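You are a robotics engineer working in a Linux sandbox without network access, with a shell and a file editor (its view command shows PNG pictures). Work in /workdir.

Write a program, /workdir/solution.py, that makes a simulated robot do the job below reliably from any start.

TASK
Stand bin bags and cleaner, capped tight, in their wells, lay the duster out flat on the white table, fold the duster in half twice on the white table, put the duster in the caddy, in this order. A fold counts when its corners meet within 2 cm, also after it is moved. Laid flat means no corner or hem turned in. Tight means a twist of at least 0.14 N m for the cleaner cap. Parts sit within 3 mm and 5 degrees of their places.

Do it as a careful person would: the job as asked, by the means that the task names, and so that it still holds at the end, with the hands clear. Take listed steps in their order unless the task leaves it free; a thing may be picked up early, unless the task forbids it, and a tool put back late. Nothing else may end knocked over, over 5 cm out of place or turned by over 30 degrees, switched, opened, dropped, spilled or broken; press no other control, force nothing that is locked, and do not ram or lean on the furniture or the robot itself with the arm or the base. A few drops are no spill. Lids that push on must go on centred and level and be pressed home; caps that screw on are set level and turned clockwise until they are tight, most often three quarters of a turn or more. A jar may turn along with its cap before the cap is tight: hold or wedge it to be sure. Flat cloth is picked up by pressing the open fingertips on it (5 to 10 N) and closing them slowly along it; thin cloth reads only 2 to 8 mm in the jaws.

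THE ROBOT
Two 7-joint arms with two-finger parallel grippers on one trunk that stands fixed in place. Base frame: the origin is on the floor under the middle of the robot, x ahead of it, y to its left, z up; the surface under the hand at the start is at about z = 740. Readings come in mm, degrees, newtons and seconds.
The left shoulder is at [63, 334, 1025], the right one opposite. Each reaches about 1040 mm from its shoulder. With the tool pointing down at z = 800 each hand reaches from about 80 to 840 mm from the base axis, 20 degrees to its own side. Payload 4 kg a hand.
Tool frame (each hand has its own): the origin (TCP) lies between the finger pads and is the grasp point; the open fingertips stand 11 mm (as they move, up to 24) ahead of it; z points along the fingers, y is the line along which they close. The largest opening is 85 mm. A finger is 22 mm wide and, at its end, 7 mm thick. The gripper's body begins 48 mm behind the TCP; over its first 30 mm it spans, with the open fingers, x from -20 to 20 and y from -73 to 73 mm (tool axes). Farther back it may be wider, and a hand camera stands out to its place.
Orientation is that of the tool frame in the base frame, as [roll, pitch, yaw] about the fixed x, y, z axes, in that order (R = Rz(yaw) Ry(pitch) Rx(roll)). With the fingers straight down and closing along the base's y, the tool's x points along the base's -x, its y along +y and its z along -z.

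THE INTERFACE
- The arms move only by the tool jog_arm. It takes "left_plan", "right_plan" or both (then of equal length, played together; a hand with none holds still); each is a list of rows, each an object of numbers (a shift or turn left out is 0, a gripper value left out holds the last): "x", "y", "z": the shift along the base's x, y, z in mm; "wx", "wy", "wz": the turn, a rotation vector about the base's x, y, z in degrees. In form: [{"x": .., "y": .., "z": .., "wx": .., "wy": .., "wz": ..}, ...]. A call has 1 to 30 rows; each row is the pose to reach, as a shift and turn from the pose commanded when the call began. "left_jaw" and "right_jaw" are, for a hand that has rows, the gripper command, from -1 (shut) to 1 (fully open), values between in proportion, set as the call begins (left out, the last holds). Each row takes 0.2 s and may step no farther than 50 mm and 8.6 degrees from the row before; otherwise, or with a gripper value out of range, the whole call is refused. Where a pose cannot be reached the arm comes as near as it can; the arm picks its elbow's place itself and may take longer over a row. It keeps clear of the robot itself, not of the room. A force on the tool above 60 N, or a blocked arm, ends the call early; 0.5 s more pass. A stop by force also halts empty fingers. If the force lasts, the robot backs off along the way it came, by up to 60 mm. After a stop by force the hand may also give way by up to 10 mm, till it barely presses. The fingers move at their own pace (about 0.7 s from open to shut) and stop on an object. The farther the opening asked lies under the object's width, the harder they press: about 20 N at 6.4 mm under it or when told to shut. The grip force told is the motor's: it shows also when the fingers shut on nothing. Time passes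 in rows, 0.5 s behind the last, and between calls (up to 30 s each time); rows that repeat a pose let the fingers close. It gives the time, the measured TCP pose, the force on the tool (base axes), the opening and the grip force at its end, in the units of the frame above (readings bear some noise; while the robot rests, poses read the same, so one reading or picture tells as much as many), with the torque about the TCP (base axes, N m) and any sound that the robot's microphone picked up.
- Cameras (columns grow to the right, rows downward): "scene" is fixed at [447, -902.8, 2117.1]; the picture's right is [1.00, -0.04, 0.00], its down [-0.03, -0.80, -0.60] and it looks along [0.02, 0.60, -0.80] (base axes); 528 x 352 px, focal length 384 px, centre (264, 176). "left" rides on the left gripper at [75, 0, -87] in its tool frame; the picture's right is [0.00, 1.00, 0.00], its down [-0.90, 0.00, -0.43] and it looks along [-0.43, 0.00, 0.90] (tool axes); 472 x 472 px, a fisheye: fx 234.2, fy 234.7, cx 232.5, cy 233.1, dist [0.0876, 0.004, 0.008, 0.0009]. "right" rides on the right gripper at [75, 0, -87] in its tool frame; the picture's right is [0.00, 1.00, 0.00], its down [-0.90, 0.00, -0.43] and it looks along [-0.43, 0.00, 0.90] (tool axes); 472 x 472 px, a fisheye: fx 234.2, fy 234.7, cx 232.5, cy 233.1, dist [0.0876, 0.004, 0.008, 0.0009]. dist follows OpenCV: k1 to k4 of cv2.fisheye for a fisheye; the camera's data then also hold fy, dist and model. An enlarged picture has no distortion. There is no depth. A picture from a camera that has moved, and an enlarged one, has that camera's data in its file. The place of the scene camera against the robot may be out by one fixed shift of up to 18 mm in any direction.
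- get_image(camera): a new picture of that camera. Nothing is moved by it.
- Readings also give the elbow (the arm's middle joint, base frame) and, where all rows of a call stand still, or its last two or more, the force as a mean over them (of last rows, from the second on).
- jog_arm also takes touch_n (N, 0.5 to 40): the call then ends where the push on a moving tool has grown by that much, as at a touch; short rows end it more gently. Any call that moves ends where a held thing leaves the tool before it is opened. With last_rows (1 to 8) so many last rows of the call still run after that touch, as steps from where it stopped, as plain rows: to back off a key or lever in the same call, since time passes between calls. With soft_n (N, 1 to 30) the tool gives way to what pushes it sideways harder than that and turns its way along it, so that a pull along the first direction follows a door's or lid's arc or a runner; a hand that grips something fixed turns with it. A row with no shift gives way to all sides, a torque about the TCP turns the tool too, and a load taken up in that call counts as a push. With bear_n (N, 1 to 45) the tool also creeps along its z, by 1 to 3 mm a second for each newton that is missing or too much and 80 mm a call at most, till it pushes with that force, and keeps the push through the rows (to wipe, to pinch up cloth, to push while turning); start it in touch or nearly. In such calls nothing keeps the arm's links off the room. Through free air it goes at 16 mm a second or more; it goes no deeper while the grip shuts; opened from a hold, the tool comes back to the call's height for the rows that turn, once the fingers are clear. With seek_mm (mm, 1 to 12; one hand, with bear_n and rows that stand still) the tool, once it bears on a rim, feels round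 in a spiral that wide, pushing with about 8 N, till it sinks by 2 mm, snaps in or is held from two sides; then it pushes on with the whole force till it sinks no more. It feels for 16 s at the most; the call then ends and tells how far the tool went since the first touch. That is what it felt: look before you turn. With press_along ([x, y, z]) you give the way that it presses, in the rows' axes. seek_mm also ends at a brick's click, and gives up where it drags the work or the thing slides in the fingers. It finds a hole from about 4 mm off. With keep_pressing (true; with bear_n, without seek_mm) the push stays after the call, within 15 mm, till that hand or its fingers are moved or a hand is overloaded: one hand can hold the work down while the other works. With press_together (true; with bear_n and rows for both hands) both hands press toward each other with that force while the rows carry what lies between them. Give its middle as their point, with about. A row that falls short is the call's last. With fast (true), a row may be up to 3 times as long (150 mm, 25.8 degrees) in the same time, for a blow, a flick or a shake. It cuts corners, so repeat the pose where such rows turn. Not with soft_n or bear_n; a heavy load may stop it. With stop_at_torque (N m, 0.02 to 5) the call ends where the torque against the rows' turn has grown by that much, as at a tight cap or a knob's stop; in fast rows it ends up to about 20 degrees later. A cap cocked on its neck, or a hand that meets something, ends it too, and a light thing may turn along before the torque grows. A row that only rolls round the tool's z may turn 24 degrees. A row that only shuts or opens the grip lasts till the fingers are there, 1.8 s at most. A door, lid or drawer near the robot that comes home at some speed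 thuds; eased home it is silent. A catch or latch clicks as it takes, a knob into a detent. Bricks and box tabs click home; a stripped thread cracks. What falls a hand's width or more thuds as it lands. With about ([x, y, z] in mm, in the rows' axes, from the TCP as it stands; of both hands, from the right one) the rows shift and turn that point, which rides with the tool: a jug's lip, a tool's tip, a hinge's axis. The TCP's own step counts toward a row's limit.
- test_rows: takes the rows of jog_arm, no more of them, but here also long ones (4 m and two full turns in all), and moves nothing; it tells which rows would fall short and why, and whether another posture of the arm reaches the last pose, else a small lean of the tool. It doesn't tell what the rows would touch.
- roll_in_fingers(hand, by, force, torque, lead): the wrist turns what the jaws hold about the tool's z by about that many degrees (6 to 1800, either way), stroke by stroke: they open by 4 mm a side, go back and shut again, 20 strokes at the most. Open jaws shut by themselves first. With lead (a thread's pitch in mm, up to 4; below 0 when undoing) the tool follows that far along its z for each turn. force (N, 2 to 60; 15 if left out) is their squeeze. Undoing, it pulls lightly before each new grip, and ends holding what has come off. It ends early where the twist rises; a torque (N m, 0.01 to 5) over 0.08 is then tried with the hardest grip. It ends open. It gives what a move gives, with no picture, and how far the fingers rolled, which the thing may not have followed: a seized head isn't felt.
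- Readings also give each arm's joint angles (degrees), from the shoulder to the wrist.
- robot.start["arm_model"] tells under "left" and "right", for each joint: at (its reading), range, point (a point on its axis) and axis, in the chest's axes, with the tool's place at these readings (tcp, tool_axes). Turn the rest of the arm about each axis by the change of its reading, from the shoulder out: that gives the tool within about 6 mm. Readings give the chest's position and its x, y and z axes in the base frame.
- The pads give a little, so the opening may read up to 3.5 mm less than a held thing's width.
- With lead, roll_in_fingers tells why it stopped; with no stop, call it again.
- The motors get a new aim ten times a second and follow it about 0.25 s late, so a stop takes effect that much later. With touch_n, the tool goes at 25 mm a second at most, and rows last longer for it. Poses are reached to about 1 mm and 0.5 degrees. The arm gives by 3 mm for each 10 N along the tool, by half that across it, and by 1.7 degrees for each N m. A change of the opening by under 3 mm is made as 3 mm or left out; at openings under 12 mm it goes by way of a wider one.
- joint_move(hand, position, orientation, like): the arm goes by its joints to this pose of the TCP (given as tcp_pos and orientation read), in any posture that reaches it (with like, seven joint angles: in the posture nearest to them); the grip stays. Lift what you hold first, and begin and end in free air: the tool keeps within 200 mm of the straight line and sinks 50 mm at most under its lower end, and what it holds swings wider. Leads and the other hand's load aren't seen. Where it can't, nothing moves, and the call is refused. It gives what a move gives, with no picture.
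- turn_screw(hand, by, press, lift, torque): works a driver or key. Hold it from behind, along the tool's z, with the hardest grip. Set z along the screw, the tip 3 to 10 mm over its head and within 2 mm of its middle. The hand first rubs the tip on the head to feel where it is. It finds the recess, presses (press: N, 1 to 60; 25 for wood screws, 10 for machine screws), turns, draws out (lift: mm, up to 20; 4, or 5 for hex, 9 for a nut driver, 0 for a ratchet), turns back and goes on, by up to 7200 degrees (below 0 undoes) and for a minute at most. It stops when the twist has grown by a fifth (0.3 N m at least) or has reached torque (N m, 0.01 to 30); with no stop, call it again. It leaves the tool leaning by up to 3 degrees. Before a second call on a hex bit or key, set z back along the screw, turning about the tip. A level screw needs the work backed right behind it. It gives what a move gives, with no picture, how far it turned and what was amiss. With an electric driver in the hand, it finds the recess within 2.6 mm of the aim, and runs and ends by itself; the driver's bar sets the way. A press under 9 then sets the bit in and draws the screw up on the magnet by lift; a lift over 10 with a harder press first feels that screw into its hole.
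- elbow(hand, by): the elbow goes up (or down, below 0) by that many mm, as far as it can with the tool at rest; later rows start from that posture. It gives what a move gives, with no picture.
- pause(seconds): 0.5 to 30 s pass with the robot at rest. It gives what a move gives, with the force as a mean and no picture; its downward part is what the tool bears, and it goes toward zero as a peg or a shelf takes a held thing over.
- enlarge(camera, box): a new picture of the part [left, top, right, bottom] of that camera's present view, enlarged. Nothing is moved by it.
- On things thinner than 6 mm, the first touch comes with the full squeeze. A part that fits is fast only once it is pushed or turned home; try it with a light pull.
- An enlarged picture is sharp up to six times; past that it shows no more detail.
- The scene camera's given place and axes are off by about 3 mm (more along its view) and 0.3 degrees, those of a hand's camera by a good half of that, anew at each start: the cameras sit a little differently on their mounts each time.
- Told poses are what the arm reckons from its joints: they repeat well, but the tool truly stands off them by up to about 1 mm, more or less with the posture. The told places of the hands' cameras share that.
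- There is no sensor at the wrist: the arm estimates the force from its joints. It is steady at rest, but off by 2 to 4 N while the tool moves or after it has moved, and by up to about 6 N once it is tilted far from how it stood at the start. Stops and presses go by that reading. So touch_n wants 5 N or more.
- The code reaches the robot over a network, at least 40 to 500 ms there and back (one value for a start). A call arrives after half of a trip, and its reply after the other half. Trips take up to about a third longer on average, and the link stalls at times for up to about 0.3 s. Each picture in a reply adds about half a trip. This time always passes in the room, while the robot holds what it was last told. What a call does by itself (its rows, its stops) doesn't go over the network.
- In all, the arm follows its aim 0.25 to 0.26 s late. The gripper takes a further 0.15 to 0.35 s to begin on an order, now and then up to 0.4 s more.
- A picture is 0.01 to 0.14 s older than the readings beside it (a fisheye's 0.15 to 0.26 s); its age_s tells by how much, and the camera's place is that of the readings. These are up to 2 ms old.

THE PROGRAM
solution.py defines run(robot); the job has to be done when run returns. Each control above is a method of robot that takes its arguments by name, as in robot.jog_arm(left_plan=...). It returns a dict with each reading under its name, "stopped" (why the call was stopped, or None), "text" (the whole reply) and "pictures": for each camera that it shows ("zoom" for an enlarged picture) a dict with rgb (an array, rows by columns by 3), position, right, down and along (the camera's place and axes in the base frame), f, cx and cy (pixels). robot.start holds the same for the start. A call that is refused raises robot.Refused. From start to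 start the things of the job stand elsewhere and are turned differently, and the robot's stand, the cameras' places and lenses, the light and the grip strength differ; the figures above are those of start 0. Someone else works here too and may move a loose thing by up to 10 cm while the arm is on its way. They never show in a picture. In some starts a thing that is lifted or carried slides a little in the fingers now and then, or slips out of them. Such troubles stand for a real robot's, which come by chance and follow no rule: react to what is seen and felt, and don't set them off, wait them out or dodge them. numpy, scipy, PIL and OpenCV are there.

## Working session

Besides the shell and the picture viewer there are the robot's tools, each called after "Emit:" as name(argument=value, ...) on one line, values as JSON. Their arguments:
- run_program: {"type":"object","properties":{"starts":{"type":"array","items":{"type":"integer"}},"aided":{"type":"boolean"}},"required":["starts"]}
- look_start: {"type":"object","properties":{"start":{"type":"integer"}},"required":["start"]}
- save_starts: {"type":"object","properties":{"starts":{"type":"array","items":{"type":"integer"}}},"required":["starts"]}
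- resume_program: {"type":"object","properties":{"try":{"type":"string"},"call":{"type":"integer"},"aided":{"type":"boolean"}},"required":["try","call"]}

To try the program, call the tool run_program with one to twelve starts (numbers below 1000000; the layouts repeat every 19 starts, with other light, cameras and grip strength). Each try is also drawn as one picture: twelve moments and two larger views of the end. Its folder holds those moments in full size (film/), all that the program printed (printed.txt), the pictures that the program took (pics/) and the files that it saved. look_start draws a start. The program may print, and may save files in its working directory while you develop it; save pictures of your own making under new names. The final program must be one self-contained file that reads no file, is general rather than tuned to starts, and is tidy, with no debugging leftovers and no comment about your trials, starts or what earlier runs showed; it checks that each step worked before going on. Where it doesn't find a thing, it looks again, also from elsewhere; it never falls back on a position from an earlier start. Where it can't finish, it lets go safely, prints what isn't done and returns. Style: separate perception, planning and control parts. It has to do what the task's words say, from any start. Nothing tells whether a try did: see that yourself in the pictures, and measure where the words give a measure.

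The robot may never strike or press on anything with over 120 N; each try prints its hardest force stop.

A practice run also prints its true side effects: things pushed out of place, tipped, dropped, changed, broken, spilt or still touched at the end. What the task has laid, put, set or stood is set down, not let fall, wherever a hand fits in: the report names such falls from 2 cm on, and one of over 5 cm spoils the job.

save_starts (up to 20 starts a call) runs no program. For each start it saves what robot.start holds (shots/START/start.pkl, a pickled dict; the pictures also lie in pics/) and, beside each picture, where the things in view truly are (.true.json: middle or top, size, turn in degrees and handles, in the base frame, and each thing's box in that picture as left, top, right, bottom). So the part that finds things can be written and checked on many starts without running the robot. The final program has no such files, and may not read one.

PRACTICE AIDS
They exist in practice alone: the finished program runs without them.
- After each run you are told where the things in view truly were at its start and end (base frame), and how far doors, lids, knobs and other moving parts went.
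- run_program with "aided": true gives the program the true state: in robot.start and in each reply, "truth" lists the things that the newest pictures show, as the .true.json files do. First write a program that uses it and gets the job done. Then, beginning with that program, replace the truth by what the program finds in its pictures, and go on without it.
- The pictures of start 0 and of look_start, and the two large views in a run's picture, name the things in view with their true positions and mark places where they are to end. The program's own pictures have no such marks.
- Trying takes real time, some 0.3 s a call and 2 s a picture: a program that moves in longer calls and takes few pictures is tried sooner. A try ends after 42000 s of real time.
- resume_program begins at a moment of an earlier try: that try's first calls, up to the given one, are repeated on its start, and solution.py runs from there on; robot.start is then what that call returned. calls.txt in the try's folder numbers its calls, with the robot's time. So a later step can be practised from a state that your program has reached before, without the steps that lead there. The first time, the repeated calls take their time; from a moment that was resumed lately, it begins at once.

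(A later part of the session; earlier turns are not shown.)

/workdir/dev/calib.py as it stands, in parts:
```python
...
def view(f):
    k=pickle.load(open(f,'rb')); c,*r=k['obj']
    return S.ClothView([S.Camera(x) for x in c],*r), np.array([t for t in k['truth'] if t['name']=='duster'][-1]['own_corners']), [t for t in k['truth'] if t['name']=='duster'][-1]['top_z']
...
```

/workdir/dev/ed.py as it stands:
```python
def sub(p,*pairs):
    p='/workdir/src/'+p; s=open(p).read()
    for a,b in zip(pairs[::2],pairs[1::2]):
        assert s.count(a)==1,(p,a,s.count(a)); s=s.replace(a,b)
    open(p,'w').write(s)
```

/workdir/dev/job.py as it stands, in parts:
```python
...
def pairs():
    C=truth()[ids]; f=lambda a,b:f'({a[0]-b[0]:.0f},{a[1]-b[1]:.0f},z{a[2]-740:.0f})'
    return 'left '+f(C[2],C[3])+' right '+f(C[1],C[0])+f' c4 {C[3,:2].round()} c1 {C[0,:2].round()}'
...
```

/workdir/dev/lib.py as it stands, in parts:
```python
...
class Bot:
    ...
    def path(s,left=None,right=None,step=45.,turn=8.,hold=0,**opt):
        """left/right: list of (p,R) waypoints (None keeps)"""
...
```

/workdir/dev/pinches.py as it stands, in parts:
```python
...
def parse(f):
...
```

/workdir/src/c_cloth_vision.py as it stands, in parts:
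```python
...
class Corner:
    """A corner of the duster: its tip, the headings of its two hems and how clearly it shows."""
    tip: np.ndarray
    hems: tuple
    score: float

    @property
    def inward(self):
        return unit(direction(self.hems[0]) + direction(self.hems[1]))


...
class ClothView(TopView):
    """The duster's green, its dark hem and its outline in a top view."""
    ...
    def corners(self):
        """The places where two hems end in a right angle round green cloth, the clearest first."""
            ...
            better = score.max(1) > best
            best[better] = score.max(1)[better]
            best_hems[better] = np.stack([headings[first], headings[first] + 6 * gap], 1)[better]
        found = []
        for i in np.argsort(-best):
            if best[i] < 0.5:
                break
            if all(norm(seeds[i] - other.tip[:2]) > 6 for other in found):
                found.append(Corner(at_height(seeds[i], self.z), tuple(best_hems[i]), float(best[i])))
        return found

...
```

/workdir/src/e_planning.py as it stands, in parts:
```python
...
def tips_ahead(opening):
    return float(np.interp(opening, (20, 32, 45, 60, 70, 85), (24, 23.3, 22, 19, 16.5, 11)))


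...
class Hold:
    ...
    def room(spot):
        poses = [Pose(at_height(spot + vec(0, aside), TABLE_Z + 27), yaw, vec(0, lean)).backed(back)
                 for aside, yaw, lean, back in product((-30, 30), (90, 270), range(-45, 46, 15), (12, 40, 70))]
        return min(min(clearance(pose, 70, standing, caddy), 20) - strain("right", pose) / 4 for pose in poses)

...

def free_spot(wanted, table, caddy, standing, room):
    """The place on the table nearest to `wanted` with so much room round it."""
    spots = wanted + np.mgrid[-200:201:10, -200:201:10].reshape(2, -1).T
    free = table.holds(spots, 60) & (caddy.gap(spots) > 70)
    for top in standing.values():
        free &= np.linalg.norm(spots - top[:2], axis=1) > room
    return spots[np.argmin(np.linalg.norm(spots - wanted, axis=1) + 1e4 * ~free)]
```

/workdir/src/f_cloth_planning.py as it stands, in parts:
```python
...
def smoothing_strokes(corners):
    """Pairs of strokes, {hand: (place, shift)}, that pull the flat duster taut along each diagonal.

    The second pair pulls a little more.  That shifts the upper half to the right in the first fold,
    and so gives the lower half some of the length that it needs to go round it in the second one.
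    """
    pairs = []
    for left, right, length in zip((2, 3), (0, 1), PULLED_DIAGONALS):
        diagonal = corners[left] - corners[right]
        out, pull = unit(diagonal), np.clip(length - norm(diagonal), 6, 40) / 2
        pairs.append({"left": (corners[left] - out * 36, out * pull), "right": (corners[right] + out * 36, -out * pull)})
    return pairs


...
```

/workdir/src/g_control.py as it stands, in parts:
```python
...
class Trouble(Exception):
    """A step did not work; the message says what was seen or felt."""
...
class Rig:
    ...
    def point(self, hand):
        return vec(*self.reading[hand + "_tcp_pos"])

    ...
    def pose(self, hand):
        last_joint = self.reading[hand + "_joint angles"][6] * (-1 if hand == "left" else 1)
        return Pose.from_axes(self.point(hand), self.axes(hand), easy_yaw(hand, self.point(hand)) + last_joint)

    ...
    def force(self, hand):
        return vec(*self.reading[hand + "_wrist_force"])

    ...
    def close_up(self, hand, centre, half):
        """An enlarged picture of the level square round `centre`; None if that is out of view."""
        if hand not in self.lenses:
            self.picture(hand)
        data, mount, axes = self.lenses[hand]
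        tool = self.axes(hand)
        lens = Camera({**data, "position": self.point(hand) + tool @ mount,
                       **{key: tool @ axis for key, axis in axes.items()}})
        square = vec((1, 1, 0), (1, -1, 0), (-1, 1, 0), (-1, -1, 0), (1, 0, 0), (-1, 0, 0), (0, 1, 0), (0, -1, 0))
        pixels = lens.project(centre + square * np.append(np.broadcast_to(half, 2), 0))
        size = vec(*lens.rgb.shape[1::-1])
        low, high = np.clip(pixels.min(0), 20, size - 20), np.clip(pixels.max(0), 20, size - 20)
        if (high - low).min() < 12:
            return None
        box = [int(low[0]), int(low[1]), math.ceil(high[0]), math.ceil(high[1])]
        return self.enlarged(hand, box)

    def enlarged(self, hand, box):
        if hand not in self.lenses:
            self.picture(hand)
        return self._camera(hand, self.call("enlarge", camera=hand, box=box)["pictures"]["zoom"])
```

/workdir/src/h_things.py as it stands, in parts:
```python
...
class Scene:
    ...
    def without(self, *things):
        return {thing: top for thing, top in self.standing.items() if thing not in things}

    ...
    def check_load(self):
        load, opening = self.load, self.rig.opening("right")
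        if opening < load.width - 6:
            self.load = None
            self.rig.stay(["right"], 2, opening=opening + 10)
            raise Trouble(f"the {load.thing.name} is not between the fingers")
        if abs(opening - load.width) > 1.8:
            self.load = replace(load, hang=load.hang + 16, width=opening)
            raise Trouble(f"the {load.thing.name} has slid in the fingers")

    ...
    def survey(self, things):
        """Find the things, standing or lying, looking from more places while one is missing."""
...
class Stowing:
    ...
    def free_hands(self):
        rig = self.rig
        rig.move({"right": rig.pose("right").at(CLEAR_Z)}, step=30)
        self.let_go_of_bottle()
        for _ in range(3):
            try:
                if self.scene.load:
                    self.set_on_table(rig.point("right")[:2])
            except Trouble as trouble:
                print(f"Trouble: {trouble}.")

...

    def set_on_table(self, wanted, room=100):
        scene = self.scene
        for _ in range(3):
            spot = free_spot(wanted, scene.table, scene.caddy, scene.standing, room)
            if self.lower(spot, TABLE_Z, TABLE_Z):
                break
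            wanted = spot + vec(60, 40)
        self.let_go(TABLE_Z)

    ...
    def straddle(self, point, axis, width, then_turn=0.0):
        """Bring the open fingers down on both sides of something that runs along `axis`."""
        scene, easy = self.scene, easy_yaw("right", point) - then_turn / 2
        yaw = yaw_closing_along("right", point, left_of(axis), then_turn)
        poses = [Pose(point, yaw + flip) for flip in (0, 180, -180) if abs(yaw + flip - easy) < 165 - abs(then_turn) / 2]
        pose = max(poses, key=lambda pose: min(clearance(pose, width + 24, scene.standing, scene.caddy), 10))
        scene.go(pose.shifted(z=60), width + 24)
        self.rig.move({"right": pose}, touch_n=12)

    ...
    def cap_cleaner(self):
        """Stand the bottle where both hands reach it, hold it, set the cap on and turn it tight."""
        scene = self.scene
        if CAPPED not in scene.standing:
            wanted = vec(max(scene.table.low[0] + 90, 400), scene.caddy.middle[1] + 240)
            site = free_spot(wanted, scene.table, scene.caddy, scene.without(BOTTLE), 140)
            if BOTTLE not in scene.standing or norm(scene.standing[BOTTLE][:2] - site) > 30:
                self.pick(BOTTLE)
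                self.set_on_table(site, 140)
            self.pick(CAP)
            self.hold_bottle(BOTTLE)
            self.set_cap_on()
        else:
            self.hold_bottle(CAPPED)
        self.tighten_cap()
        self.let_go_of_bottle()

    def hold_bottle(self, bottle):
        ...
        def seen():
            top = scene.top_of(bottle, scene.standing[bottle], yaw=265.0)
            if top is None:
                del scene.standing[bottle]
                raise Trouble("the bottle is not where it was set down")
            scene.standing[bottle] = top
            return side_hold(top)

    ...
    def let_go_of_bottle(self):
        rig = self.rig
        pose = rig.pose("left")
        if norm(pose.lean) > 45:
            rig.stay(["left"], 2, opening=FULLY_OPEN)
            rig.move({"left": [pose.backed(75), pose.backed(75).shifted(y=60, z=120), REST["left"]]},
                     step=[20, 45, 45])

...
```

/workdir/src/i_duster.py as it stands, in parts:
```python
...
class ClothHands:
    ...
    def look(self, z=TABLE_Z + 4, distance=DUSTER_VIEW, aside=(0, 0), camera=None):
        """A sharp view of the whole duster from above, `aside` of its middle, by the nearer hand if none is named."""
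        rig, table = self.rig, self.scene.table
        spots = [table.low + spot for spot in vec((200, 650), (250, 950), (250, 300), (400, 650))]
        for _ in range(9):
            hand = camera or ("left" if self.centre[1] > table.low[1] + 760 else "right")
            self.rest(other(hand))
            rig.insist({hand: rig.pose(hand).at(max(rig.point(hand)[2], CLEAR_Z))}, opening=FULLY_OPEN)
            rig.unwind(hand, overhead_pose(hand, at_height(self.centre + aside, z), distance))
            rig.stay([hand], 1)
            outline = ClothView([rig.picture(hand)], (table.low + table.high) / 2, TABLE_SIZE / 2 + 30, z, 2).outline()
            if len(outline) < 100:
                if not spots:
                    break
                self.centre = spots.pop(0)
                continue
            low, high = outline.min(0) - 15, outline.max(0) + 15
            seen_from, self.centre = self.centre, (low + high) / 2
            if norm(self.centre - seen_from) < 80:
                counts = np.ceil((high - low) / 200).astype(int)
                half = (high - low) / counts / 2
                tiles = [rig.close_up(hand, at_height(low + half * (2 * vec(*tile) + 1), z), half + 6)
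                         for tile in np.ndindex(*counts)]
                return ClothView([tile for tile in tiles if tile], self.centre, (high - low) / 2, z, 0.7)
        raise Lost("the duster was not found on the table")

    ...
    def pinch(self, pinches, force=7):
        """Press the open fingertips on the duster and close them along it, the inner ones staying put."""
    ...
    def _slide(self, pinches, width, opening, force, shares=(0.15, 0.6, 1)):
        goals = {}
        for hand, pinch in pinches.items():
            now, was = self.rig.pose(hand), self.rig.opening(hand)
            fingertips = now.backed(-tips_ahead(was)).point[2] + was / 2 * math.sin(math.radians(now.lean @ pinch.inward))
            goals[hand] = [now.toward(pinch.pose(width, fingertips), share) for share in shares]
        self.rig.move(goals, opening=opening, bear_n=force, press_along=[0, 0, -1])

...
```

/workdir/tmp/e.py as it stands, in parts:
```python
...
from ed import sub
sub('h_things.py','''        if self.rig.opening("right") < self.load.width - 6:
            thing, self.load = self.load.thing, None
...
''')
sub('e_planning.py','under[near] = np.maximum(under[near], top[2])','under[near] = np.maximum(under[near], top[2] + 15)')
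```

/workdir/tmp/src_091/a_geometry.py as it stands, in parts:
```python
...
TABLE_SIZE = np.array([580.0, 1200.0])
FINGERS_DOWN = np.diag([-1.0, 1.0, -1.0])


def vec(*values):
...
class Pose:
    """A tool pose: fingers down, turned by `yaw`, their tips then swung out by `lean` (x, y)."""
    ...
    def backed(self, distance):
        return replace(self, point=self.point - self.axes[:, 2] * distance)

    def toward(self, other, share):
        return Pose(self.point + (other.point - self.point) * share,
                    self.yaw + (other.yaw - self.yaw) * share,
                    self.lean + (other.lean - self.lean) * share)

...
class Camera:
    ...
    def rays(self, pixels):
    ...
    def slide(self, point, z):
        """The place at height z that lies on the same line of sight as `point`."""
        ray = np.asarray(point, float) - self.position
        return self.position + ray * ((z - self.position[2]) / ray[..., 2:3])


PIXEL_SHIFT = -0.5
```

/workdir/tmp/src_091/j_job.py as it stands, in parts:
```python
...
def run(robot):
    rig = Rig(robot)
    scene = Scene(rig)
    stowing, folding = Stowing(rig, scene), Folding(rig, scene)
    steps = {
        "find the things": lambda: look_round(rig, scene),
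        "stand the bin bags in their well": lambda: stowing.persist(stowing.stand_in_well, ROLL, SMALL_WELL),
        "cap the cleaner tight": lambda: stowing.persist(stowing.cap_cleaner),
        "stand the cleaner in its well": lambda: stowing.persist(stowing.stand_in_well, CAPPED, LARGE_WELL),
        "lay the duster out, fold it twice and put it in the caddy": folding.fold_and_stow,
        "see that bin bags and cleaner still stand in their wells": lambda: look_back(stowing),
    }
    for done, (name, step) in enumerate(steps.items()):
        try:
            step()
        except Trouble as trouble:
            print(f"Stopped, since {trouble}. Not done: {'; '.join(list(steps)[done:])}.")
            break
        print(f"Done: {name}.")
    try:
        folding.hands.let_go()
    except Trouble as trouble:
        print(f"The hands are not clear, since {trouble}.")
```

```bash
cd /workdir && python3 - <<'EOF'
import sys
sys.path.insert(0,'dev')
from ed import sub
sub('h_things.py','''        if abs(opening - load.width) > 1.8:
''','''        if abs(opening - load.width) > 1.8 or self.rig.force("right")[2] > 12:
''')
sub('h_things.py','''                del scene.standing[bottle]
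                raise Trouble("the bottle is not where it was set down")''','''                self.let_go_of_bottle()
                scene.survey([bottle])
                raise Trouble("the bottle is not where it was set down")''')
sub('h_things.py','''    def set_on_table(self, wanted, room=100):
        scene = self.scene
        for _ in range(3):
            spot = free_spot(wanted, scene.table, scene.caddy, scene.standing, room)''','''    def set_on_table(self, wanted):
        scene = self.scene
        for _ in range(3):
            spot = free_spot(wanted, scene.table, scene.caddy, scene.standing)''')
sub('h_things.py','scene.without(BOTTLE), 140)','scene.without(BOTTLE))')
sub('h_things.py','self.set_on_table(site, 140)','self.set_on_table(site)')
sub('e_planning.py','''def free_spot(wanted, table, caddy, standing, room):
    """The place on the table nearest to `wanted` with so much room round it."""''','''def free_spot(wanted, table, caddy, standing):
    """The place on the table nearest to `wanted` that leaves the hand and its camera room."""''')
sub('e_planning.py','axis=1) > room\n','axis=1) > 140\n')
sub('h_things.py','''        poses = [Pose(point, yaw + flip) for flip in (0, 180, -180) if abs(yaw + flip - easy) < 165 - abs(then_turn) / 2]
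''','''        poses = [Pose(point, yaw + flip) for flip in (0, 180, -180)
                 if abs(yaw + flip - easy) < 165 - abs(then_turn) / 2]
''')
sub('i_duster.py','''            fingertips = now.backed(-tips_ahead(was)).point[2] + was / 2 * math.sin(math.radians(now.lean @ pinch.inward))
            goals[hand] = [now.toward(pinch.pose(width, fingertips), share) for share in shares]''','''            rise = was / 2 * math.sin(math.radians(now.lean @ pinch.inward))
            inner_tip_z = now.backed(-tips_ahead(was)).point[2] + rise
            goals[hand] = [now.toward(pinch.pose(width, inner_tip_z), share) for share in shares]''')
sub('f_cloth_planning.py','''        pairs.append({"left": (corners[left] - out * 36, out * pull), "right": (corners[right] + out * 36, -out * pull)})
''','''        pairs.append({"left": (corners[left] - out * 36, out * pull),
                      "right": (corners[right] + out * 36, -out * pull)})
''')
sub('g_control.py','''        """An enlarged picture of the level square round `centre`; None if that is out of view."""''','''        """An enlarged picture of the level square round `centre`, as far as it is in view."""''')
sub('g_control.py','''        low, high = np.clip(pixels.min(0), 20, size - 20), np.clip(pixels.max(0), 20, size - 20)
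        if (high - low).min() < 12:
            return None
        box = [int(low[0]), int(low[1]), math.ceil(high[0]), math.ceil(high[1])]
        return self.enlarged(hand, box)''','''        low = np.clip(pixels.min(0), 20, size - 36)
        high = np.clip(pixels.max(0), low + 16, size - 20)
        return self.enlarged(hand, [int(low[0]), int(low[1]), math.ceil(high[0]), math.ceil(high[1])])''')
sub('i_duster.py','ClothView([tile for tile in tiles if tile], self.centre','ClothView(tiles, self.centre')
sub('a_geometry.py','''FINGERS_DOWN = np.diag([-1.0, 1.0, -1.0])
''','''FINGERS_DOWN = np.diag([-1.0, 1.0, -1.0])
PIXEL_SHIFT = -0.5
''')
sub('a_geometry.py','''

PIXEL_SHIFT = -0.5
''','')
EOF
tail -5 src/a_geometry.py; grep -n "PIXEL_SHIFT\|def rays\|\.rays(" src/*.py; cat dev/build.sh; sh dev/build.sh; awk 'length>120' solution.py; python3 - <<'EOF'
import re,ast,collections
s=open('/workdir/solution.py').read()
t=ast.parse(s)
names=collections.Counter(re.findall(r'[A-Za-z_]\w*',s))
for n in ast.walk(t):
    if isinstance(n,(ast.FunctionDef,ast.ClassDef)) and names[n.name]<2: print('unused',n.name)
    if isinstance(n,ast.Name) and isinstance(n.ctx,ast.Store) and names[n.id]<2: print('unused var',n.id)
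EOF
python3 -m pyflakes solution.py 2>&1 | head
```

```text
    def slide(self, point, z):
        """The place at height z that lies on the same line of sight as `point`."""
        ray = np.asarray(point, float) - self.position
        return self.position + ray * ((z - self.position[2]) / ray[..., 2:3])
src/a_geometry.py:24:PIXEL_SHIFT = -0.5
src/a_geometry.py:126:        return self.centre + self.focal * local[..., :2] * scale[..., None] + PIXEL_SHIFT
src/a_geometry.py:128:    def rays(self, pixels):
src/a_geometry.py:129:        flat = (np.asarray(pixels, float) - PIXEL_SHIFT - self.centre) / self.focal
cd /workdir; cat src/*.py > solution.py; python3 -m pyflakes solution.py 2>/dev/null; python3 -c "import solution"; wc -l solution.py
2212 solution.py
python3.13: No module named pyflakes
```

```bash
cd /workdir && grep -ln "\.rays(" dev/*.py; python3 - <<'EOF'
import sys,re
sys.path.insert(0,'dev')
s=open('src/a_geometry.py').read()
i=s.index('    def rays(self'); j=s.index('    def slide(self')
open('tmp/rays.txt','w').write(s[i:j])
open('src/a_geometry.py','w').write(s[:i]+s[j:])
from ed import sub
sub('j_job.py','''        except Trouble as trouble:
            print(f"Stopped, since''','''        except Exception as trouble:
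            print(f"Stopped, since''')
EOF
sh dev/build.sh; python3 - <<'EOF'
import re,ast,collections
s=open('/workdir/solution.py').read()
t=ast.parse(s)
attrs={n.attr for n in ast.walk(t) if isinstance(n,ast.Attribute) and isinstance(n.ctx,ast.Load)}
loads={n.id for n in ast.walk(t) if isinstance(n,ast.Name) and isinstance(n.ctx,ast.Load)}
for c in t.body:
    if isinstance(c,ast.ClassDef):
        for m in c.body:
            if isinstance(m,ast.FunctionDef) and m.name not in attrs and not m.name.startswith('__'): print('method',c.name,m.name)
            if isinstance(m,ast.AnnAssign) and m.target.id not in attrs: print('field',c.name,m.target.id)
    if isinstance(c,(ast.FunctionDef,ast.ClassDef)) and c.name not in loads: print('top',c.name)
for f in ast.walk(t):
    if isinstance(f,ast.FunctionDef):
        l={n.id for n in ast.walk(f) if isinstance(n,ast.Name) and isinstance(n.ctx,ast.Load)}
        for a in f.args.args:
            if a.arg not in l and a.arg!='self': print('arg',f.name,a.arg)
        for n in ast.walk(f):
            if isinstance(n,ast.Name) and isinstance(n.ctx,ast.Store) and n.id not in l and n.id!='_': print('local',f.name,n.id)
for n in ast.walk(t):
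    if isinstance(n,ast.Attribute) and isinstance(n.ctx,ast.Store) and n.attr not in attrs: print('attr',n.attr)
for c in t.body:
    if isinstance(c,ast.Assign):
        for n in ast.walk(c):
            if isinstance(n,ast.Name) and isinstance(n.ctx,ast.Store) and n.id not in loads: print('const',n.id)
EOF
```

```text
2201 solution.py
field Corner score
```

```bash
cd /workdir && python3 - <<'EOF'
import sys
sys.path.insert(0,'dev')
from ed import sub
sub('c_cloth_vision.py','''    """A corner of the duster: its tip, the headings of its two hems and how clearly it shows."""
    tip: np.ndarray
    hems: tuple
    score: float
''','''    """A corner of the duster: its tip and the headings of its two hems."""
    tip: np.ndarray
    hems: tuple
''')
sub('c_cloth_vision.py','tuple(best_hems[i]), float(best[i])))','tuple(best_hems[i])))')
EOF
sh dev/build.sh; cp solution.py tmp/cand_097.py
```

```text
2200 solution.py
```

Emit:
run_program(starts=[200,201,202,203,204,205,206,207,208,209,210,211])

```text
start 200: the program ran to its end; ended at 4306 s after 2193 calls; force stops 0; side effects: none; picture: runs/097_start200/film.png
truly, at the start (base frame, mm): cleaner bottle middle [284.0, -452.0, 810.0], turned 132.0 degrees; bin bag roll middle [321.0, -329.0, 800.0], turned 83.0 degrees; cleaner cap middle [278.0, -383.0, 750.0], turned -91.0 degrees; duster middle [409.0, 298.0, 760.0], its own corners [[290.0, 342.0, 756.0], [389.0, 195.0, 745.0], [408.0, 231.0, 793.0], [471.0, 434.0, 743.0]], 33% lying open; white table top [490.0, -60.0, 740.0], turned -90.0 degrees; caddy top [470.0, -330.0, 744.0], turned -90.0 degrees; caddy middle [470.0, -370.0, 762.0], turned -90.0 degrees
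truly, at the end (base frame, mm): cleaner bottle middle [521.0, -482.0, 814.0], turned 12.0 degrees; bin bag roll middle [415.0, -483.0, 804.0], turned -7.0 degrees; cleaner cap middle [521.0, -482.0, 881.0], turned -112.0 degrees; duster middle [471.0, -333.0, 761.0], its own corners [[402.0, -269.0, 767.0], [404.0, -274.0, 747.0], [402.0, -276.0, 785.0], [409.0, -264.0, 777.0]], 27% lying open; white table top [490.0, -60.0, 740.0], turned -90.0 degrees; caddy top [470.0, -330.0, 744.0], turned -90.0 degrees; caddy middle [470.0, -370.0, 762.0], turned -90.0 degrees
Done: find the things.
Done: stand the bin bags in their well.
Done: cap the cleaner tight.
Done: stand the cleaner in its well.
The duster's corners meet within about 3 mm after the first fold.
The duster's corners meet within about 14 mm after the second fold.
Trouble: the duster's corners lie about 21 mm apart in the caddy.
The duster's corners meet within about 7 mm after the first fold.
Trouble: the duster's corners lie about 21 mm apart after the second fold.
Trouble: the duster did not come to lie flat.
Trouble: the duster's corners lie about 14 mm apart after the first fold.
The duster's corners meet within about 9 mm after the first fold.
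The duster's corners meet within about 17 mm after the second fold.
Trouble: the duster's corners lie about 18 mm apart in the caddy.
The duster's corners meet within about 7 mm after the first fold.
The duster's corners meet within about 16 mm after the second fold.
The duster's corners meet within about 14 mm in the caddy.
Done: lay the duster out, fold it twice and put it in the caddy.
Done: see that bin bags and cleaner still stand in their wells.

start 201: the program ran to its end; ended at 157 s after 102 calls; force stops 0; side effects: bag roll on the floor; picture: runs/097_start201/film.png
truly, at the start (base frame, mm): cleaner bottle middle [415.0, -430.0, 810.0], turned -95.0 degrees; bin bag roll middle [433.0, -127.0, 800.0], turned -112.0 degrees; cleaner cap middle [438.0, -348.0, 750.0], turned -4.0 degrees; duster middle [609.0, 323.0, 760.0], its own corners [[480.0, 370.0, 750.0], [571.0, 235.0, 746.0], [595.0, 259.0, 793.0], [688.0, 455.0, 743.0]], 34% lying open; white table top [640.0, -10.0, 740.0], turned -90.0 degrees; caddy top [620.0, -280.0, 744.0], turned -90.0 degrees; caddy middle [620.0, -320.0, 762.0], turned -90.0 degrees
truly, at the end (base frame, mm): cleaner bottle middle [415.0, -430.0, 810.0], turned -95.0 degrees; bin bag roll middle [221.0, -270.0, 18.0], turned 62.0 degrees; cleaner cap middle [438.0, -348.0, 750.0], turned -4.0 degrees; duster middle [609.0, 323.0, 760.0], its own corners [[480.0, 370.0, 750.0], [571.0, 235.0, 746.0], [595.0, 259.0, 793.0], [688.0, 455.0, 743.0]], 34% lying open; white table top [640.0, -10.0, 740.0], turned -90.0 degrees; caddy top [620.0, -280.0, 744.0], turned -90.0 degrees; caddy middle [620.0, -320.0, 762.0], turned -90.0 degrees
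Done: find the things.
Trouble: the bin bag roll is not between the fingers.
Trouble: the bin bag roll was not found on the table.
Stopped, since the bin bag roll was not found on the table. Not done: stand the bin bags in their well; cap the cleaner tight; stand the cleaner in its well; lay the duster out, fold it twice and put it in the caddy; see that bin bags and cleaner still stand in their wells.

start 202: the program ran to its end; ended at 1658 s after 939 calls; force stops 0; side effects: none; picture: runs/097_start202/film.png
truly, at the start (base frame, mm): cleaner bottle middle [398.0, -344.0, 810.0], turned -108.0 degrees; bin bag roll middle [400.0, -181.0, 800.0], turned -63.0 degrees; cleaner cap middle [348.0, -14.0, 750.0], turned -37.0 degrees; duster middle [588.0, 366.0, 760.0], its own corners [[500.0, 450.0, 756.0], [539.0, 275.0, 745.0], [567.0, 303.0, 794.0], [682.0, 480.0, 743.0]], 34% lying open; white table top [590.0, 90.0, 740.0], turned -90.0 degrees; caddy top [570.0, -180.0, 744.0], turned -90.0 degrees; caddy middle [570.0, -220.0, 762.0], turned -90.0 degrees
truly, at the end (base frame, mm): cleaner bottle middle [621.0, -332.0, 814.0], turned 116.0 degrees; bin bag roll middle [515.0, -331.0, 804.0], turned 178.0 degrees; cleaner cap middle [621.0, -332.0, 881.0], turned 168.0 degrees; duster middle [572.0, -181.0, 760.0], its own corners [[511.0, -104.0, 750.0], [511.0, -109.0, 756.0], [506.0, -117.0, 760.0], [515.0, -119.0, 747.0]], 26% lying open; white table top [590.0, 90.0, 740.0], turned -90.0 degrees; caddy top [570.0, -180.0, 744.0], turned -90.0 degrees; caddy middle [570.0, -220.0, 762.0], turned -90.0 degrees; rag middle [520.0, -679.0, 752.0], its own corners [[475.0, -614.0, 743.0], [470.0, -626.0, 749.0],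 [448.0, -631.0, 743.0], [462.0, -619.0, 758.0]], 31% lying open; order thirteen bag middle [710.0, -650.0, 868.0], turned -87.0 degrees
Done: find the things.
Done: stand the bin bags in their well.
Done: cap the cleaner tight.
Done: stand the cleaner in its well.
The duster's corners meet within about 4 mm after the first fold.
Trouble: the duster's corners lie about 23 mm apart after the second fold.
The duster's corners meet within about 3 mm after the first fold.
Trouble: the duster's corners lie about 26 mm apart after the second fold.
The duster's corners meet within about 9 mm after the first fold.
The duster's corners meet within about 7 mm after the second fold.
The duster's corners meet within about 14 mm in the caddy.
Done: lay the duster out, fold it twice and put it in the caddy.
Done: see that bin bags and cleaner still stand in their wells.

start 203: the program ran to its end; ended at 2353 s after 1390 calls; force stops 0; side effects: none; picture: runs/097_start203/film.png
truly, at the start (base frame, mm): cleaner bottle middle [380.0, -536.0, 810.0], turned -110.0 degrees; bin bag roll middle [403.0, -364.0, 800.0], turned -36.0 degrees; cleaner cap middle [392.0, -240.0, 750.0], turned 41.0 degrees; duster middle [546.0, 266.0, 760.0], its own corners [[432.0, 217.0, 758.0], [543.0, 176.0, 748.0], [565.0, 231.0, 774.0], [572.0, 414.0, 743.0]], 32% lying open; white table top [590.0, -60.0, 740.0], turned -90.0 degrees; caddy top [570.0, -330.0, 744.0], turned -90.0 degrees; caddy middle [570.0, -370.0, 762.0], turned -90.0 degrees
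truly, at the end (base frame, mm): cleaner bottle middle [621.0, -482.0, 814.0], turned 129.0 degrees; bin bag roll middle [515.0, -481.0, 804.0], turned -126.0 degrees; cleaner cap middle [621.0, -482.0, 881.0], turned -10.0 degrees; duster middle [574.0, -329.0, 760.0], its own corners [[507.0, -252.0, 754.0], [502.0, -264.0, 758.0], [505.0, -267.0, 764.0], [508.0, -269.0, 747.0]], 25% lying open; white table top [590.0, -60.0, 740.0], turned -90.0 degrees; caddy top [570.0, -330.0, 744.0], turned -90.0 degrees; caddy middle [570.0, -370.0, 762.0], turned -90.0 degrees
Done: find the things.
Done: stand the bin bags in their well.
Done: cap the cleaner tight.
Done: stand the cleaner in its well.
Trouble: the duster is not between the fingers.
The duster's corners meet within about 6 mm after the first fold.
Trouble: the duster's corners lie about 19 mm apart after the second fold.
Trouble: the duster's corners lie about 21 mm apart after the first fold.
The duster's corners meet within about 11 mm after the first fold.
The duster's corners meet within about 11 mm after the second fold.
The duster's corners meet within about 15 mm in the caddy.
Done: lay the duster out, fold it twice and put it in the caddy.
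Done: see that bin bags and cleaner still stand in their wells.

start 204: the program ran to its end; ended at 2412 s after 1375 calls; force stops 0; side effects: none; picture: runs/097_start204/film.png
truly, at the start (base frame, mm): cleaner bottle middle [392.0, -381.0, 810.0], turned 66.0 degrees; bin bag roll middle [424.0, -174.0, 800.0], turned -152.0 degrees; cleaner cap middle [429.0, -498.0, 750.0], turned -145.0 degrees; duster middle [524.0, 255.0, 761.0], its own corners [[417.0, 196.0, 764.0], [533.0, 168.0, 749.0], [546.0, 228.0, 775.0], [533.0, 406.0, 743.0]], 32% lying open; white table top [640.0, -10.0, 740.0], turned -90.0 degrees; caddy top [620.0, -280.0, 744.0], turned -90.0 degrees; caddy middle [620.0, -320.0, 762.0], turned -90.0 degrees
truly, at the end (base frame, mm): cleaner bottle middle [670.0, -432.0, 814.0], turned -57.0 degrees; bin bag roll middle [566.0, -432.0, 804.0], turned 88.0 degrees; cleaner cap middle [670.0, -432.0, 881.0], turned -154.0 degrees; duster middle [620.0, -282.0, 760.0], its own corners [[558.0, -221.0, 784.0], [555.0, -210.0, 781.0], [554.0, -210.0, 770.0], [563.0, -214.0, 756.0]], 26% lying open; white table top [640.0, -10.0, 740.0], turned -90.0 degrees; caddy top [620.0, -280.0, 744.0], turned -90.0 degrees; caddy middle [620.0, -320.0, 762.0], turned -90.0 degrees
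Done: find the things.
Done: stand the bin bags in their well.
Done: cap the cleaner tight.
Done: stand the cleaner in its well.
Trouble: the duster is not between the fingers.
The duster's corners meet within about 8 mm after the first fold.
The duster's corners meet within about 19 mm after the second fold.
Trouble: the duster's corners lie about 19 mm apart in the caddy.
Trouble: the duster is not between the fingers.
Trouble: the duster is not between the fingers.
Trouble: the duster is not between the fingers.
Trouble: the duster is not between the fingers.
Trouble: the duster is not between the fingers.
Trouble: the duster's corners lie about 17 mm apart after the first fold.
The duster's corners meet within about 6 mm after the first fold.
The duster's corners meet within about 16 mm after the second fold.
Trouble: the duster's corners lie about 19 mm apart in the caddy.
The duster's corners meet within about 8 mm after the first fold.
The duster's corners meet within about 11 mm after the second fold.
The duster's corners meet within about 15 mm in the caddy.
Done: lay the duster out, fold it twice and put it in the caddy.
Done: see that bin bags and cleaner still stand in their wells.

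start 205: the program ran to its end; ended at 1696 s after 1010 calls; force stops 0; side effects: none; picture: runs/097_start205/film.png
truly, at the start (base frame, mm): cleaner bottle middle [534.0, -470.0, 810.0], turned 79.0 degrees; bin bag roll middle [508.0, -242.0, 800.0], turned 61.0 degrees; cleaner cap middle [518.0, -24.0, 750.0], turned -141.0 degrees; duster middle [636.0, 405.0, 761.0], its own corners [[525.0, 452.0, 751.0], [625.0, 305.0, 745.0], [634.0, 338.0, 803.0], [678.0, 548.0, 743.0]], 32% lying open; white table top [690.0, 40.0, 740.0], turned -90.0 degrees; caddy top [670.0, -230.0, 744.0], turned -90.0 degrees; caddy middle [670.0, -270.0, 762.0], turned -90.0 degrees
truly, at the end (base frame, mm): cleaner bottle middle [720.0, -382.0, 814.0], turned -26.0 degrees; bin bag roll middle [616.0, -382.0, 804.0], turned -45.0 degrees; cleaner cap middle [720.0, -382.0, 881.0], turned 168.0 degrees; duster middle [671.0, -232.0, 759.0], its own corners [[606.0, -155.0, 756.0], [603.0, -161.0, 761.0], [603.0, -167.0, 767.0], [609.0, -167.0, 748.0]], 26% lying open; white table top [690.0, 40.0, 740.0], turned -90.0 degrees; caddy top [670.0, -230.0, 744.0], turned -90.0 degrees; caddy middle [670.0, -270.0, 762.0], turned -90.0 degrees
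Done: find the things.
Done: stand the bin bags in their well.
Done: cap the cleaner tight.
Done: stand the cleaner in its well.
Trouble: the duster is not between the fingers.
Trouble: the duster is not between the fingers.
Trouble: the duster is not between the fingers.
Trouble: the duster is not between the fingers.
Trouble: the duster is not between the fingers.
Trouble: the duster is not between the fingers.
Trouble: the duster is not between the fingers.
Trouble: the duster did not come to lie flat.
The duster's corners meet within about 11 mm after the first fold.
The duster's corners meet within about 9 mm after the second fold.
The duster's corners meet within about 13 mm in the caddy.
Done: lay the duster out, fold it twice and put it in the caddy.
Done: see that bin bags and cleaner still stand in their wells.

start 206: the program ran to its end; ended at 2879 s after 1338 calls; force stops 0; side effects: none; picture: runs/097_start206/film.png
truly, at the start (base frame, mm): cleaner bottle middle [455.0, -404.0, 810.0], turned 114.0 degrees; bin bag roll middle [440.0, -482.0, 800.0], turned -100.0 degrees; cleaner cap middle [469.0, -298.0, 750.0], turned 47.0 degrees; duster middle [671.0, 268.0, 761.0], its own corners [[555.0, 311.0, 751.0], [660.0, 168.0, 745.0], [661.0, 194.0, 791.0], [730.0, 407.0, 743.0]], 32% lying open; white table top [690.0, -10.0, 740.0], turned -90.0 degrees; caddy top [670.0, -280.0, 744.0], turned -90.0 degrees; caddy middle [670.0, -320.0, 762.0], turned -90.0 degrees
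truly, at the end (base frame, mm): cleaner bottle middle [721.0, -432.0, 814.0], turned -6.0 degrees; bin bag roll middle [616.0, -432.0, 804.0], turned 167.0 degrees; cleaner cap middle [721.0, -432.0, 881.0], turned 12.0 degrees; duster middle [672.0, -282.0, 757.0], its own corners [[602.0, -207.0, 755.0], [602.0, -219.0, 747.0], [607.0, -216.0, 773.0], [607.0, -203.0, 765.0]], 27% lying open; white table top [690.0, -10.0, 740.0], turned -90.0 degrees; caddy top [670.0, -280.0, 744.0], turned -90.0 degrees; caddy middle [670.0, -320.0, 762.0], turned -90.0 degrees
Done: find the things.
Trouble: the bin bag roll is not between the fingers.
Done: stand the bin bags in their well.
Done: cap the cleaner tight.
Done: stand the cleaner in its well.
Trouble: the duster's corners lie about 14 mm apart after the first fold.
The duster's corners meet within about 8 mm after the first fold.
Trouble: the duster's corners lie about 20 mm apart after the second fold.
The duster's corners meet within about 5 mm after the first fold.
Trouble: the duster's corners lie about 20 mm apart after the second fold.
Trouble: the duster's corners lie about 14 mm apart after the first fold.
The duster's corners meet within about 6 mm after the first fold.
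The duster's corners meet within about 15 mm after the second fold.
The duster's corners meet within about 15 mm in the caddy.
Done: lay the duster out, fold it twice and put it in the caddy.
Done: see that bin bags and cleaner still stand in their wells.

start 207: the program ran to its end; ended at 2250 s after 1098 calls; force stops 0; side effects: none; picture: runs/097_start207/film.png
truly, at the start (base frame, mm): cleaner bottle middle [335.0, -302.0, 810.0], turned 12.0 degrees; bin bag roll middle [339.0, -447.0, 800.0], turned 56.0 degrees; cleaner cap middle [339.0, -373.0, 750.0], turned -52.0 degrees; duster middle [461.0, 337.0, 761.0], its own corners [[360.0, 269.0, 757.0], [476.0, 253.0, 748.0], [480.0, 304.0, 792.0], [456.0, 489.0, 743.0]], 31% lying open; white table top [540.0, 40.0, 740.0], turned -90.0 degrees; caddy top [520.0, -230.0, 744.0], turned -90.0 degrees; caddy middle [520.0, -270.0, 762.0], turned -90.0 degrees
truly, at the end (base frame, mm): cleaner bottle middle [570.0, -381.0, 814.0], turned -127.0 degrees; bin bag roll middle [465.0, -381.0, 804.0], turned -4.0 degrees; cleaner cap middle [570.0, -381.0, 881.0], turned -75.0 degrees; duster middle [524.0, -233.0, 759.0], its own corners [[456.0, -166.0, 768.0], [463.0, -173.0, 747.0], [464.0, -159.0, 753.0], [457.0, -160.0, 758.0]], 26% lying open; white table top [540.0, 40.0, 740.0], turned -90.0 degrees; caddy top [520.0, -230.0, 744.0], turned -90.0 degrees; caddy middle [520.0, -270.0, 762.0], turned -90.0 degrees; order thirteen bag middle [660.0, -700.0, 868.0], turned -87.0 degrees; rag middle [470.0, -729.0, 752.0], its own corners [[425.0, -664.0, 743.0], [420.0, -675.0, 749.0], [398.0, -680.0, 743.0], [412.0, -669.0, 758.0]], 31% lying open
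Done: find the things.
Done: stand the bin bags in their well.
Done: cap the cleaner tight.
Done: stand the cleaner in its well.
Trouble: the duster is not between the fingers.
The duster's corners meet within about 5 mm after the first fold.
Trouble: the duster's corners lie about 22 mm apart after the second fold.
The duster's corners meet within about 8 mm after the first fold.
The duster's corners meet within about 18 mm after the second fold.
Trouble: the duster's corners lie about 20 mm apart in the caddy.
The duster's corners meet within about 10 mm after the first fold.
The duster's corners meet within about 16 mm after the second fold.
The duster's corners meet within about 14 mm in the caddy.
Done: lay the duster out, fold it twice and put it in the caddy.
Done: see that bin bags and cleaner still stand in their wells.

start 208: the program ran to its end; ended at 3288 s after 1858 calls; force stops 0; side effects: none; picture: runs/097_start208/film.png
truly, at the start (base frame, mm): cleaner bottle middle [392.0, -294.0, 810.0], turned 120.0 degrees; bin bag roll middle [402.0, -70.0, 800.0], turned -179.0 degrees; cleaner cap middle [363.0, -468.0, 750.0], turned -158.0 degrees; duster middle [605.0, 330.0, 758.0], its own corners [[485.0, 289.0, 763.0], [594.0, 242.0, 748.0], [757.0, 300.0, 753.0], [633.0, 481.0, 743.0]], 39% lying open; white table top [590.0, 40.0, 740.0], turned -90.0 degrees; caddy top [570.0, -230.0, 744.0], turned -90.0 degrees; caddy middle [570.0, -270.0, 762.0], turned -90.0 degrees
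truly, at the end (base frame, mm): cleaner bottle middle [620.0, -383.0, 814.0], turned -19.0 degrees; bin bag roll middle [515.0, -381.0, 804.0], turned 63.0 degrees; cleaner cap middle [620.0, -383.0, 881.0], turned -150.0 degrees; duster middle [573.0, -234.0, 759.0], its own corners [[510.0, -161.0, 751.0], [509.0, -162.0, 757.0], [508.0, -168.0, 763.0], [515.0, -173.0, 747.0]], 25% lying open; white table top [590.0, 40.0, 740.0], turned -90.0 degrees; caddy top [570.0, -230.0, 744.0], turned -90.0 degrees; caddy middle [570.0, -270.0, 762.0], turned -90.0 degrees
Done: find the things.
Done: stand the bin bags in their well.
Trouble: the fingers did not close on the cleaner cap.
Done: cap the cleaner tight.
Done: stand the cleaner in its well.
The duster's corners meet within about 5 mm after the first fold.
Trouble: the duster's corners lie about 20 mm apart after the second fold.
The duster's corners meet within about 6 mm after the first fold.
Trouble: the duster's corners lie about 20 mm apart after the second fold.
Trouble: the duster is not between the fingers.
Trouble: the duster's corners lie about 13 mm apart after the first fold.
The duster's corners meet within about 11 mm after the first fold.
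Trouble: the duster's corners lie about 23 mm apart after the second fold.
The duster's corners meet within about 12 mm after the first fold.
The duster's corners meet within about 16 mm after the second fold.
The duster's corners meet within about 9 mm in the caddy.
Done: lay the duster out, fold it twice and put it in the caddy.
Done: see that bin bags and cleaner still stand in their wells.

start 209: the program ran to its end; ended at 927 s after 490 calls; force stops 0; side effects: none; picture: runs/097_start209/film.png
truly, at the start (base frame, mm): cleaner bottle middle [416.0, -391.0, 810.0], turned 164.0 degrees; bin bag roll middle [462.0, -21.0, 800.0], turned -177.0 degrees; cleaner cap middle [428.0, -115.0, 750.0], turned 123.0 degrees; duster middle [631.0, 435.0, 761.0], its own corners [[515.0, 393.0, 761.0], [624.0, 345.0, 748.0], [640.0, 396.0, 794.0], [670.0, 582.0, 743.0]], 31% lying open; white table top [640.0, 90.0, 740.0], turned -90.0 degrees; caddy top [620.0, -180.0, 744.0], turned -90.0 degrees; caddy middle [620.0, -220.0, 762.0], turned -90.0 degrees
truly, at the end (base frame, mm): cleaner bottle middle [671.0, -332.0, 814.0], turned 26.0 degrees; bin bag roll middle [565.0, -333.0, 804.0], turned 49.0 degrees; cleaner cap middle [671.0, -332.0, 881.0], turned -40.0 degrees; duster middle [620.0, -183.0, 759.0], its own corners [[552.0, -112.0, 756.0], [554.0, -109.0, 768.0], [550.0, -121.0, 768.0], [557.0, -120.0, 747.0]], 26% lying open; white table top [640.0, 90.0, 740.0], turned -90.0 degrees; caddy top [620.0, -180.0, 744.0], turned -90.0 degrees; caddy middle [620.0, -220.0, 762.0], turned -90.0 degrees; rag middle [570.0, -679.0, 752.0], its own corners [[525.0, -614.0, 743.0], [520.0, -626.0, 749.0], [498.0, -631.0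, 743.0], [512.0, -619.0, 758.0]], 31% lying open
Done: find the things.
Done: stand the bin bags in their well.
Done: cap the cleaner tight.
Done: stand the cleaner in its well.
The duster's corners meet within about 5 mm after the first fold.
The duster's corners meet within about 16 mm after the second fold.
The duster's corners meet within about 15 mm in the caddy.
Done: lay the duster out, fold it twice and put it in the caddy.
Done: see that bin bags and cleaner still stand in their wells.

start 210: the program ran to its end; ended at 1052 s after 585 calls; force stops 0; side effects: none; picture: runs/097_start210/film.png
truly, at the start (base frame, mm): cleaner bottle middle [336.0, -506.0, 810.0], turned 162.0 degrees; bin bag roll middle [316.0, -121.0, 800.0], turned 118.0 degrees; cleaner cap middle [328.0, -226.0, 750.0], turned -66.0 degrees; duster middle [457.0, 269.0, 761.0], its own corners [[342.0, 227.0, 769.0], [453.0, 182.0, 748.0], [472.0, 230.0, 788.0], [485.0, 421.0, 743.0]], 31% lying open; white table top [540.0, -60.0, 740.0], turned -90.0 degrees; caddy top [520.0, -330.0, 744.0], turned -90.0 degrees; caddy middle [520.0, -370.0, 762.0], turned -90.0 degrees
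truly, at the end (base frame, mm): cleaner bottle middle [571.0, -482.0, 814.0], turned 32.0 degrees; bin bag roll middle [465.0, -483.0, 804.0], turned -17.0 degrees; cleaner cap middle [571.0, -482.0, 881.0], turned -125.0 degrees; duster middle [523.0, -334.0, 759.0], its own corners [[462.0, -261.0, 763.0], [467.0, -268.0, 747.0], [469.0, -255.0, 748.0], [463.0, -257.0, 757.0]], 26% lying open; white table top [540.0, -60.0, 740.0], turned -90.0 degrees; caddy top [520.0, -330.0, 744.0], turned -90.0 degrees; caddy middle [520.0, -370.0, 762.0], turned -90.0 degrees
Done: find the things.
Done: stand the bin bags in their well.
Done: cap the cleaner tight.
Done: stand the cleaner in its well.
The duster's corners meet within about 8 mm after the first fold.
The duster's corners meet within about 13 mm after the second fold.
The duster's corners meet within about 15 mm in the caddy.
Done: lay the duster out, fold it twice and put it in the caddy.
Done: see that bin bags and cleaner still stand in their wells.

start 211: the program ran to its end; ended at 2747 s after 1507 calls; force stops 0; side effects: none; picture: runs/097_start211/film.png
truly, at the start (base frame, mm): cleaner bottle middle [352.0, -329.0, 810.0], turned -67.0 degrees; bin bag roll middle [316.0, -453.0, 800.0], turned 58.0 degrees; cleaner cap middle [359.0, -180.0, 750.0], turned 40.0 degrees; duster middle [439.0, 295.0, 760.0], its own corners [[356.0, 382.0, 752.0], [387.0, 206.0, 746.0], [418.0, 232.0, 792.0], [533.0, 409.0, 743.0]], 34% lying open; white table top [540.0, 40.0, 740.0], turned -90.0 degrees; caddy top [520.0, -230.0, 744.0], turned -90.0 degrees; caddy middle [520.0, -270.0, 762.0], turned -90.0 degrees
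truly, at the end (base frame, mm): cleaner bottle middle [570.0, -382.0, 814.0], turned 158.0 degrees; bin bag roll middle [465.0, -382.0, 804.0], turned -2.0 degrees; cleaner cap middle [570.0, -382.0, 881.0], turned -10.0 degrees; duster middle [526.0, -233.0, 761.0], its own corners [[466.0, -161.0, 752.0], [464.0, -157.0, 757.0], [464.0, -162.0, 764.0], [468.0, -173.0, 747.0]], 25% lying open; white table top [540.0, 40.0, 740.0], turned -90.0 degrees; caddy top [520.0, -230.0, 744.0], turned -90.0 degrees; caddy middle [520.0, -270.0, 762.0], turned -90.0 degrees; order thirteen bag middle [660.0, -700.0, 868.0], turned -87.0 degrees; rag middle [470.0, -729.0, 752.0], its own corners [[425.0, -664.0, 743.0], [420.0, -675.0, 749.0], [398.0, -680.0, 743.0], [412.0, -669.0, 758.0]], 31% lying open
truly, parts that move: door lever turns from 0 (shut) to 40 (open) degrees: -0 at the start, -0 to -0 on the way, -0 at the end
Done: find the things.
Done: stand the bin bags in their well.
Done: cap the cleaner tight.
Done: stand the cleaner in its well.
The duster's corners meet within about 3 mm after the first fold.
The duster's corners meet within about 14 mm after the second fold.
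Trouble: the duster's corners lie about 18 mm apart in the caddy.
The duster's corners meet within about 5 mm after the first fold.
The duster's corners meet within about 18 mm after the second fold.
Trouble: the duster's corners lie about 21 mm apart in the caddy.
The duster's corners meet within about 8 mm after the first fold.
Trouble: the duster's corners lie about 22 mm apart after the second fold.
Trouble: the duster's corners lie about 14 mm apart after the first fold.
Trouble: the duster's corners lie about 14 mm apart after the first fold.
Trouble: the duster's corners lie about 15 mm apart after the first fold.
The duster's corners meet within about 9 mm after the first fold.
The duster's corners meet within about 19 mm after the second fold.
The duster's corners meet within about 7 mm in the caddy.
Done: lay the duster out, fold it twice and put it in the caddy.
Done: see that bin bags and cleaner still stand in their wells.
```

View /workdir/runs/097_start200/film.png

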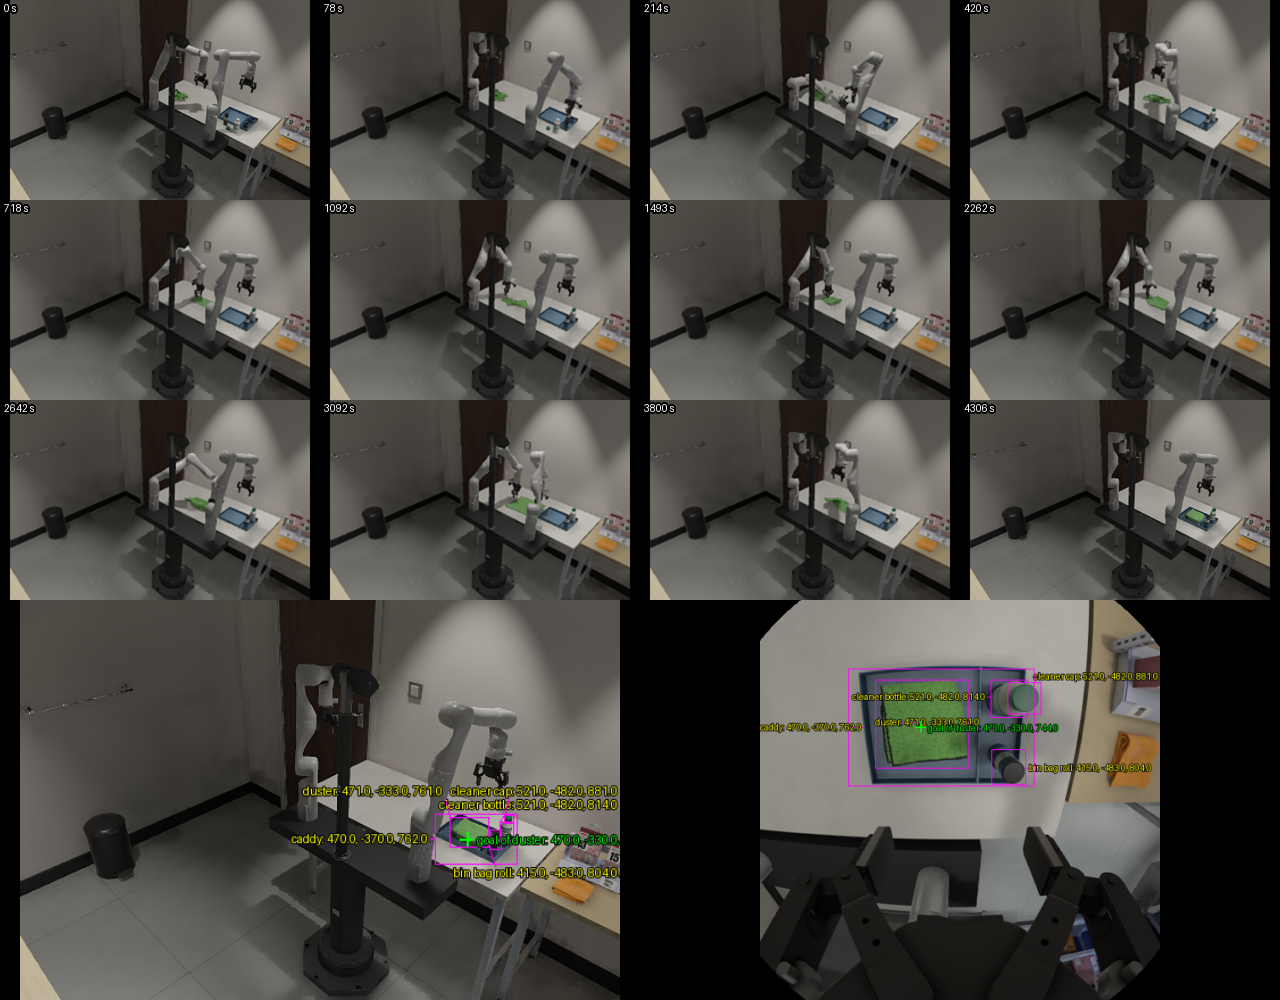

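```bash
cd /workdir; ls runs/097_start201 runs/097_start201/film; sed -n 36,50p runs/097_start201/calls.txt | cut -c1-250; ls runs/097_start200/pics | tail -22; df -h . | tail -1
```

```text
runs/097_start201:
calls.txt
film
film.png
pics
printed.txt
solution.py

runs/097_start201/film:
00_0s.png
01_14s.png
02_32s.png
03_46s.png
04_57s.png
05_68s.png
06_86s.png
07_99s.png
08_112s.png
09_131s.png
10_148s.png
11_157s.png
36 59.8 s jog_arm
37 62.7 s jog_arm
38 64.5 s jog_arm
39 66.8 s jog_arm
40 68.2 s jog_arm
41 69.4 s jog_arm
42 73.0 s jog_arm
43 73.1 s enlarge
44 73.3 s enlarge
45 75.3 s jog_arm
46 75.4 s enlarge
47 75.6 s enlarge
48 77.6 s jog_arm
49 77.9 s enlarge
50 78.1 s enlarge
959_zoom.json
959_zoom.png
960_zoom.json
960_zoom.png
961_zoom.json
961_zoom.png
962_zoom.json
962_zoom.png
987_right.json
987_right.png
988_zoom.json
988_zoom.png
989_zoom.json
989_zoom.png
990_zoom.json
990_zoom.png
991_zoom.json
991_zoom.png
992_zoom.json
992_zoom.png
993_zoom.json
993_zoom.png
/dev/vda        252G   12G   70G  14% /
```

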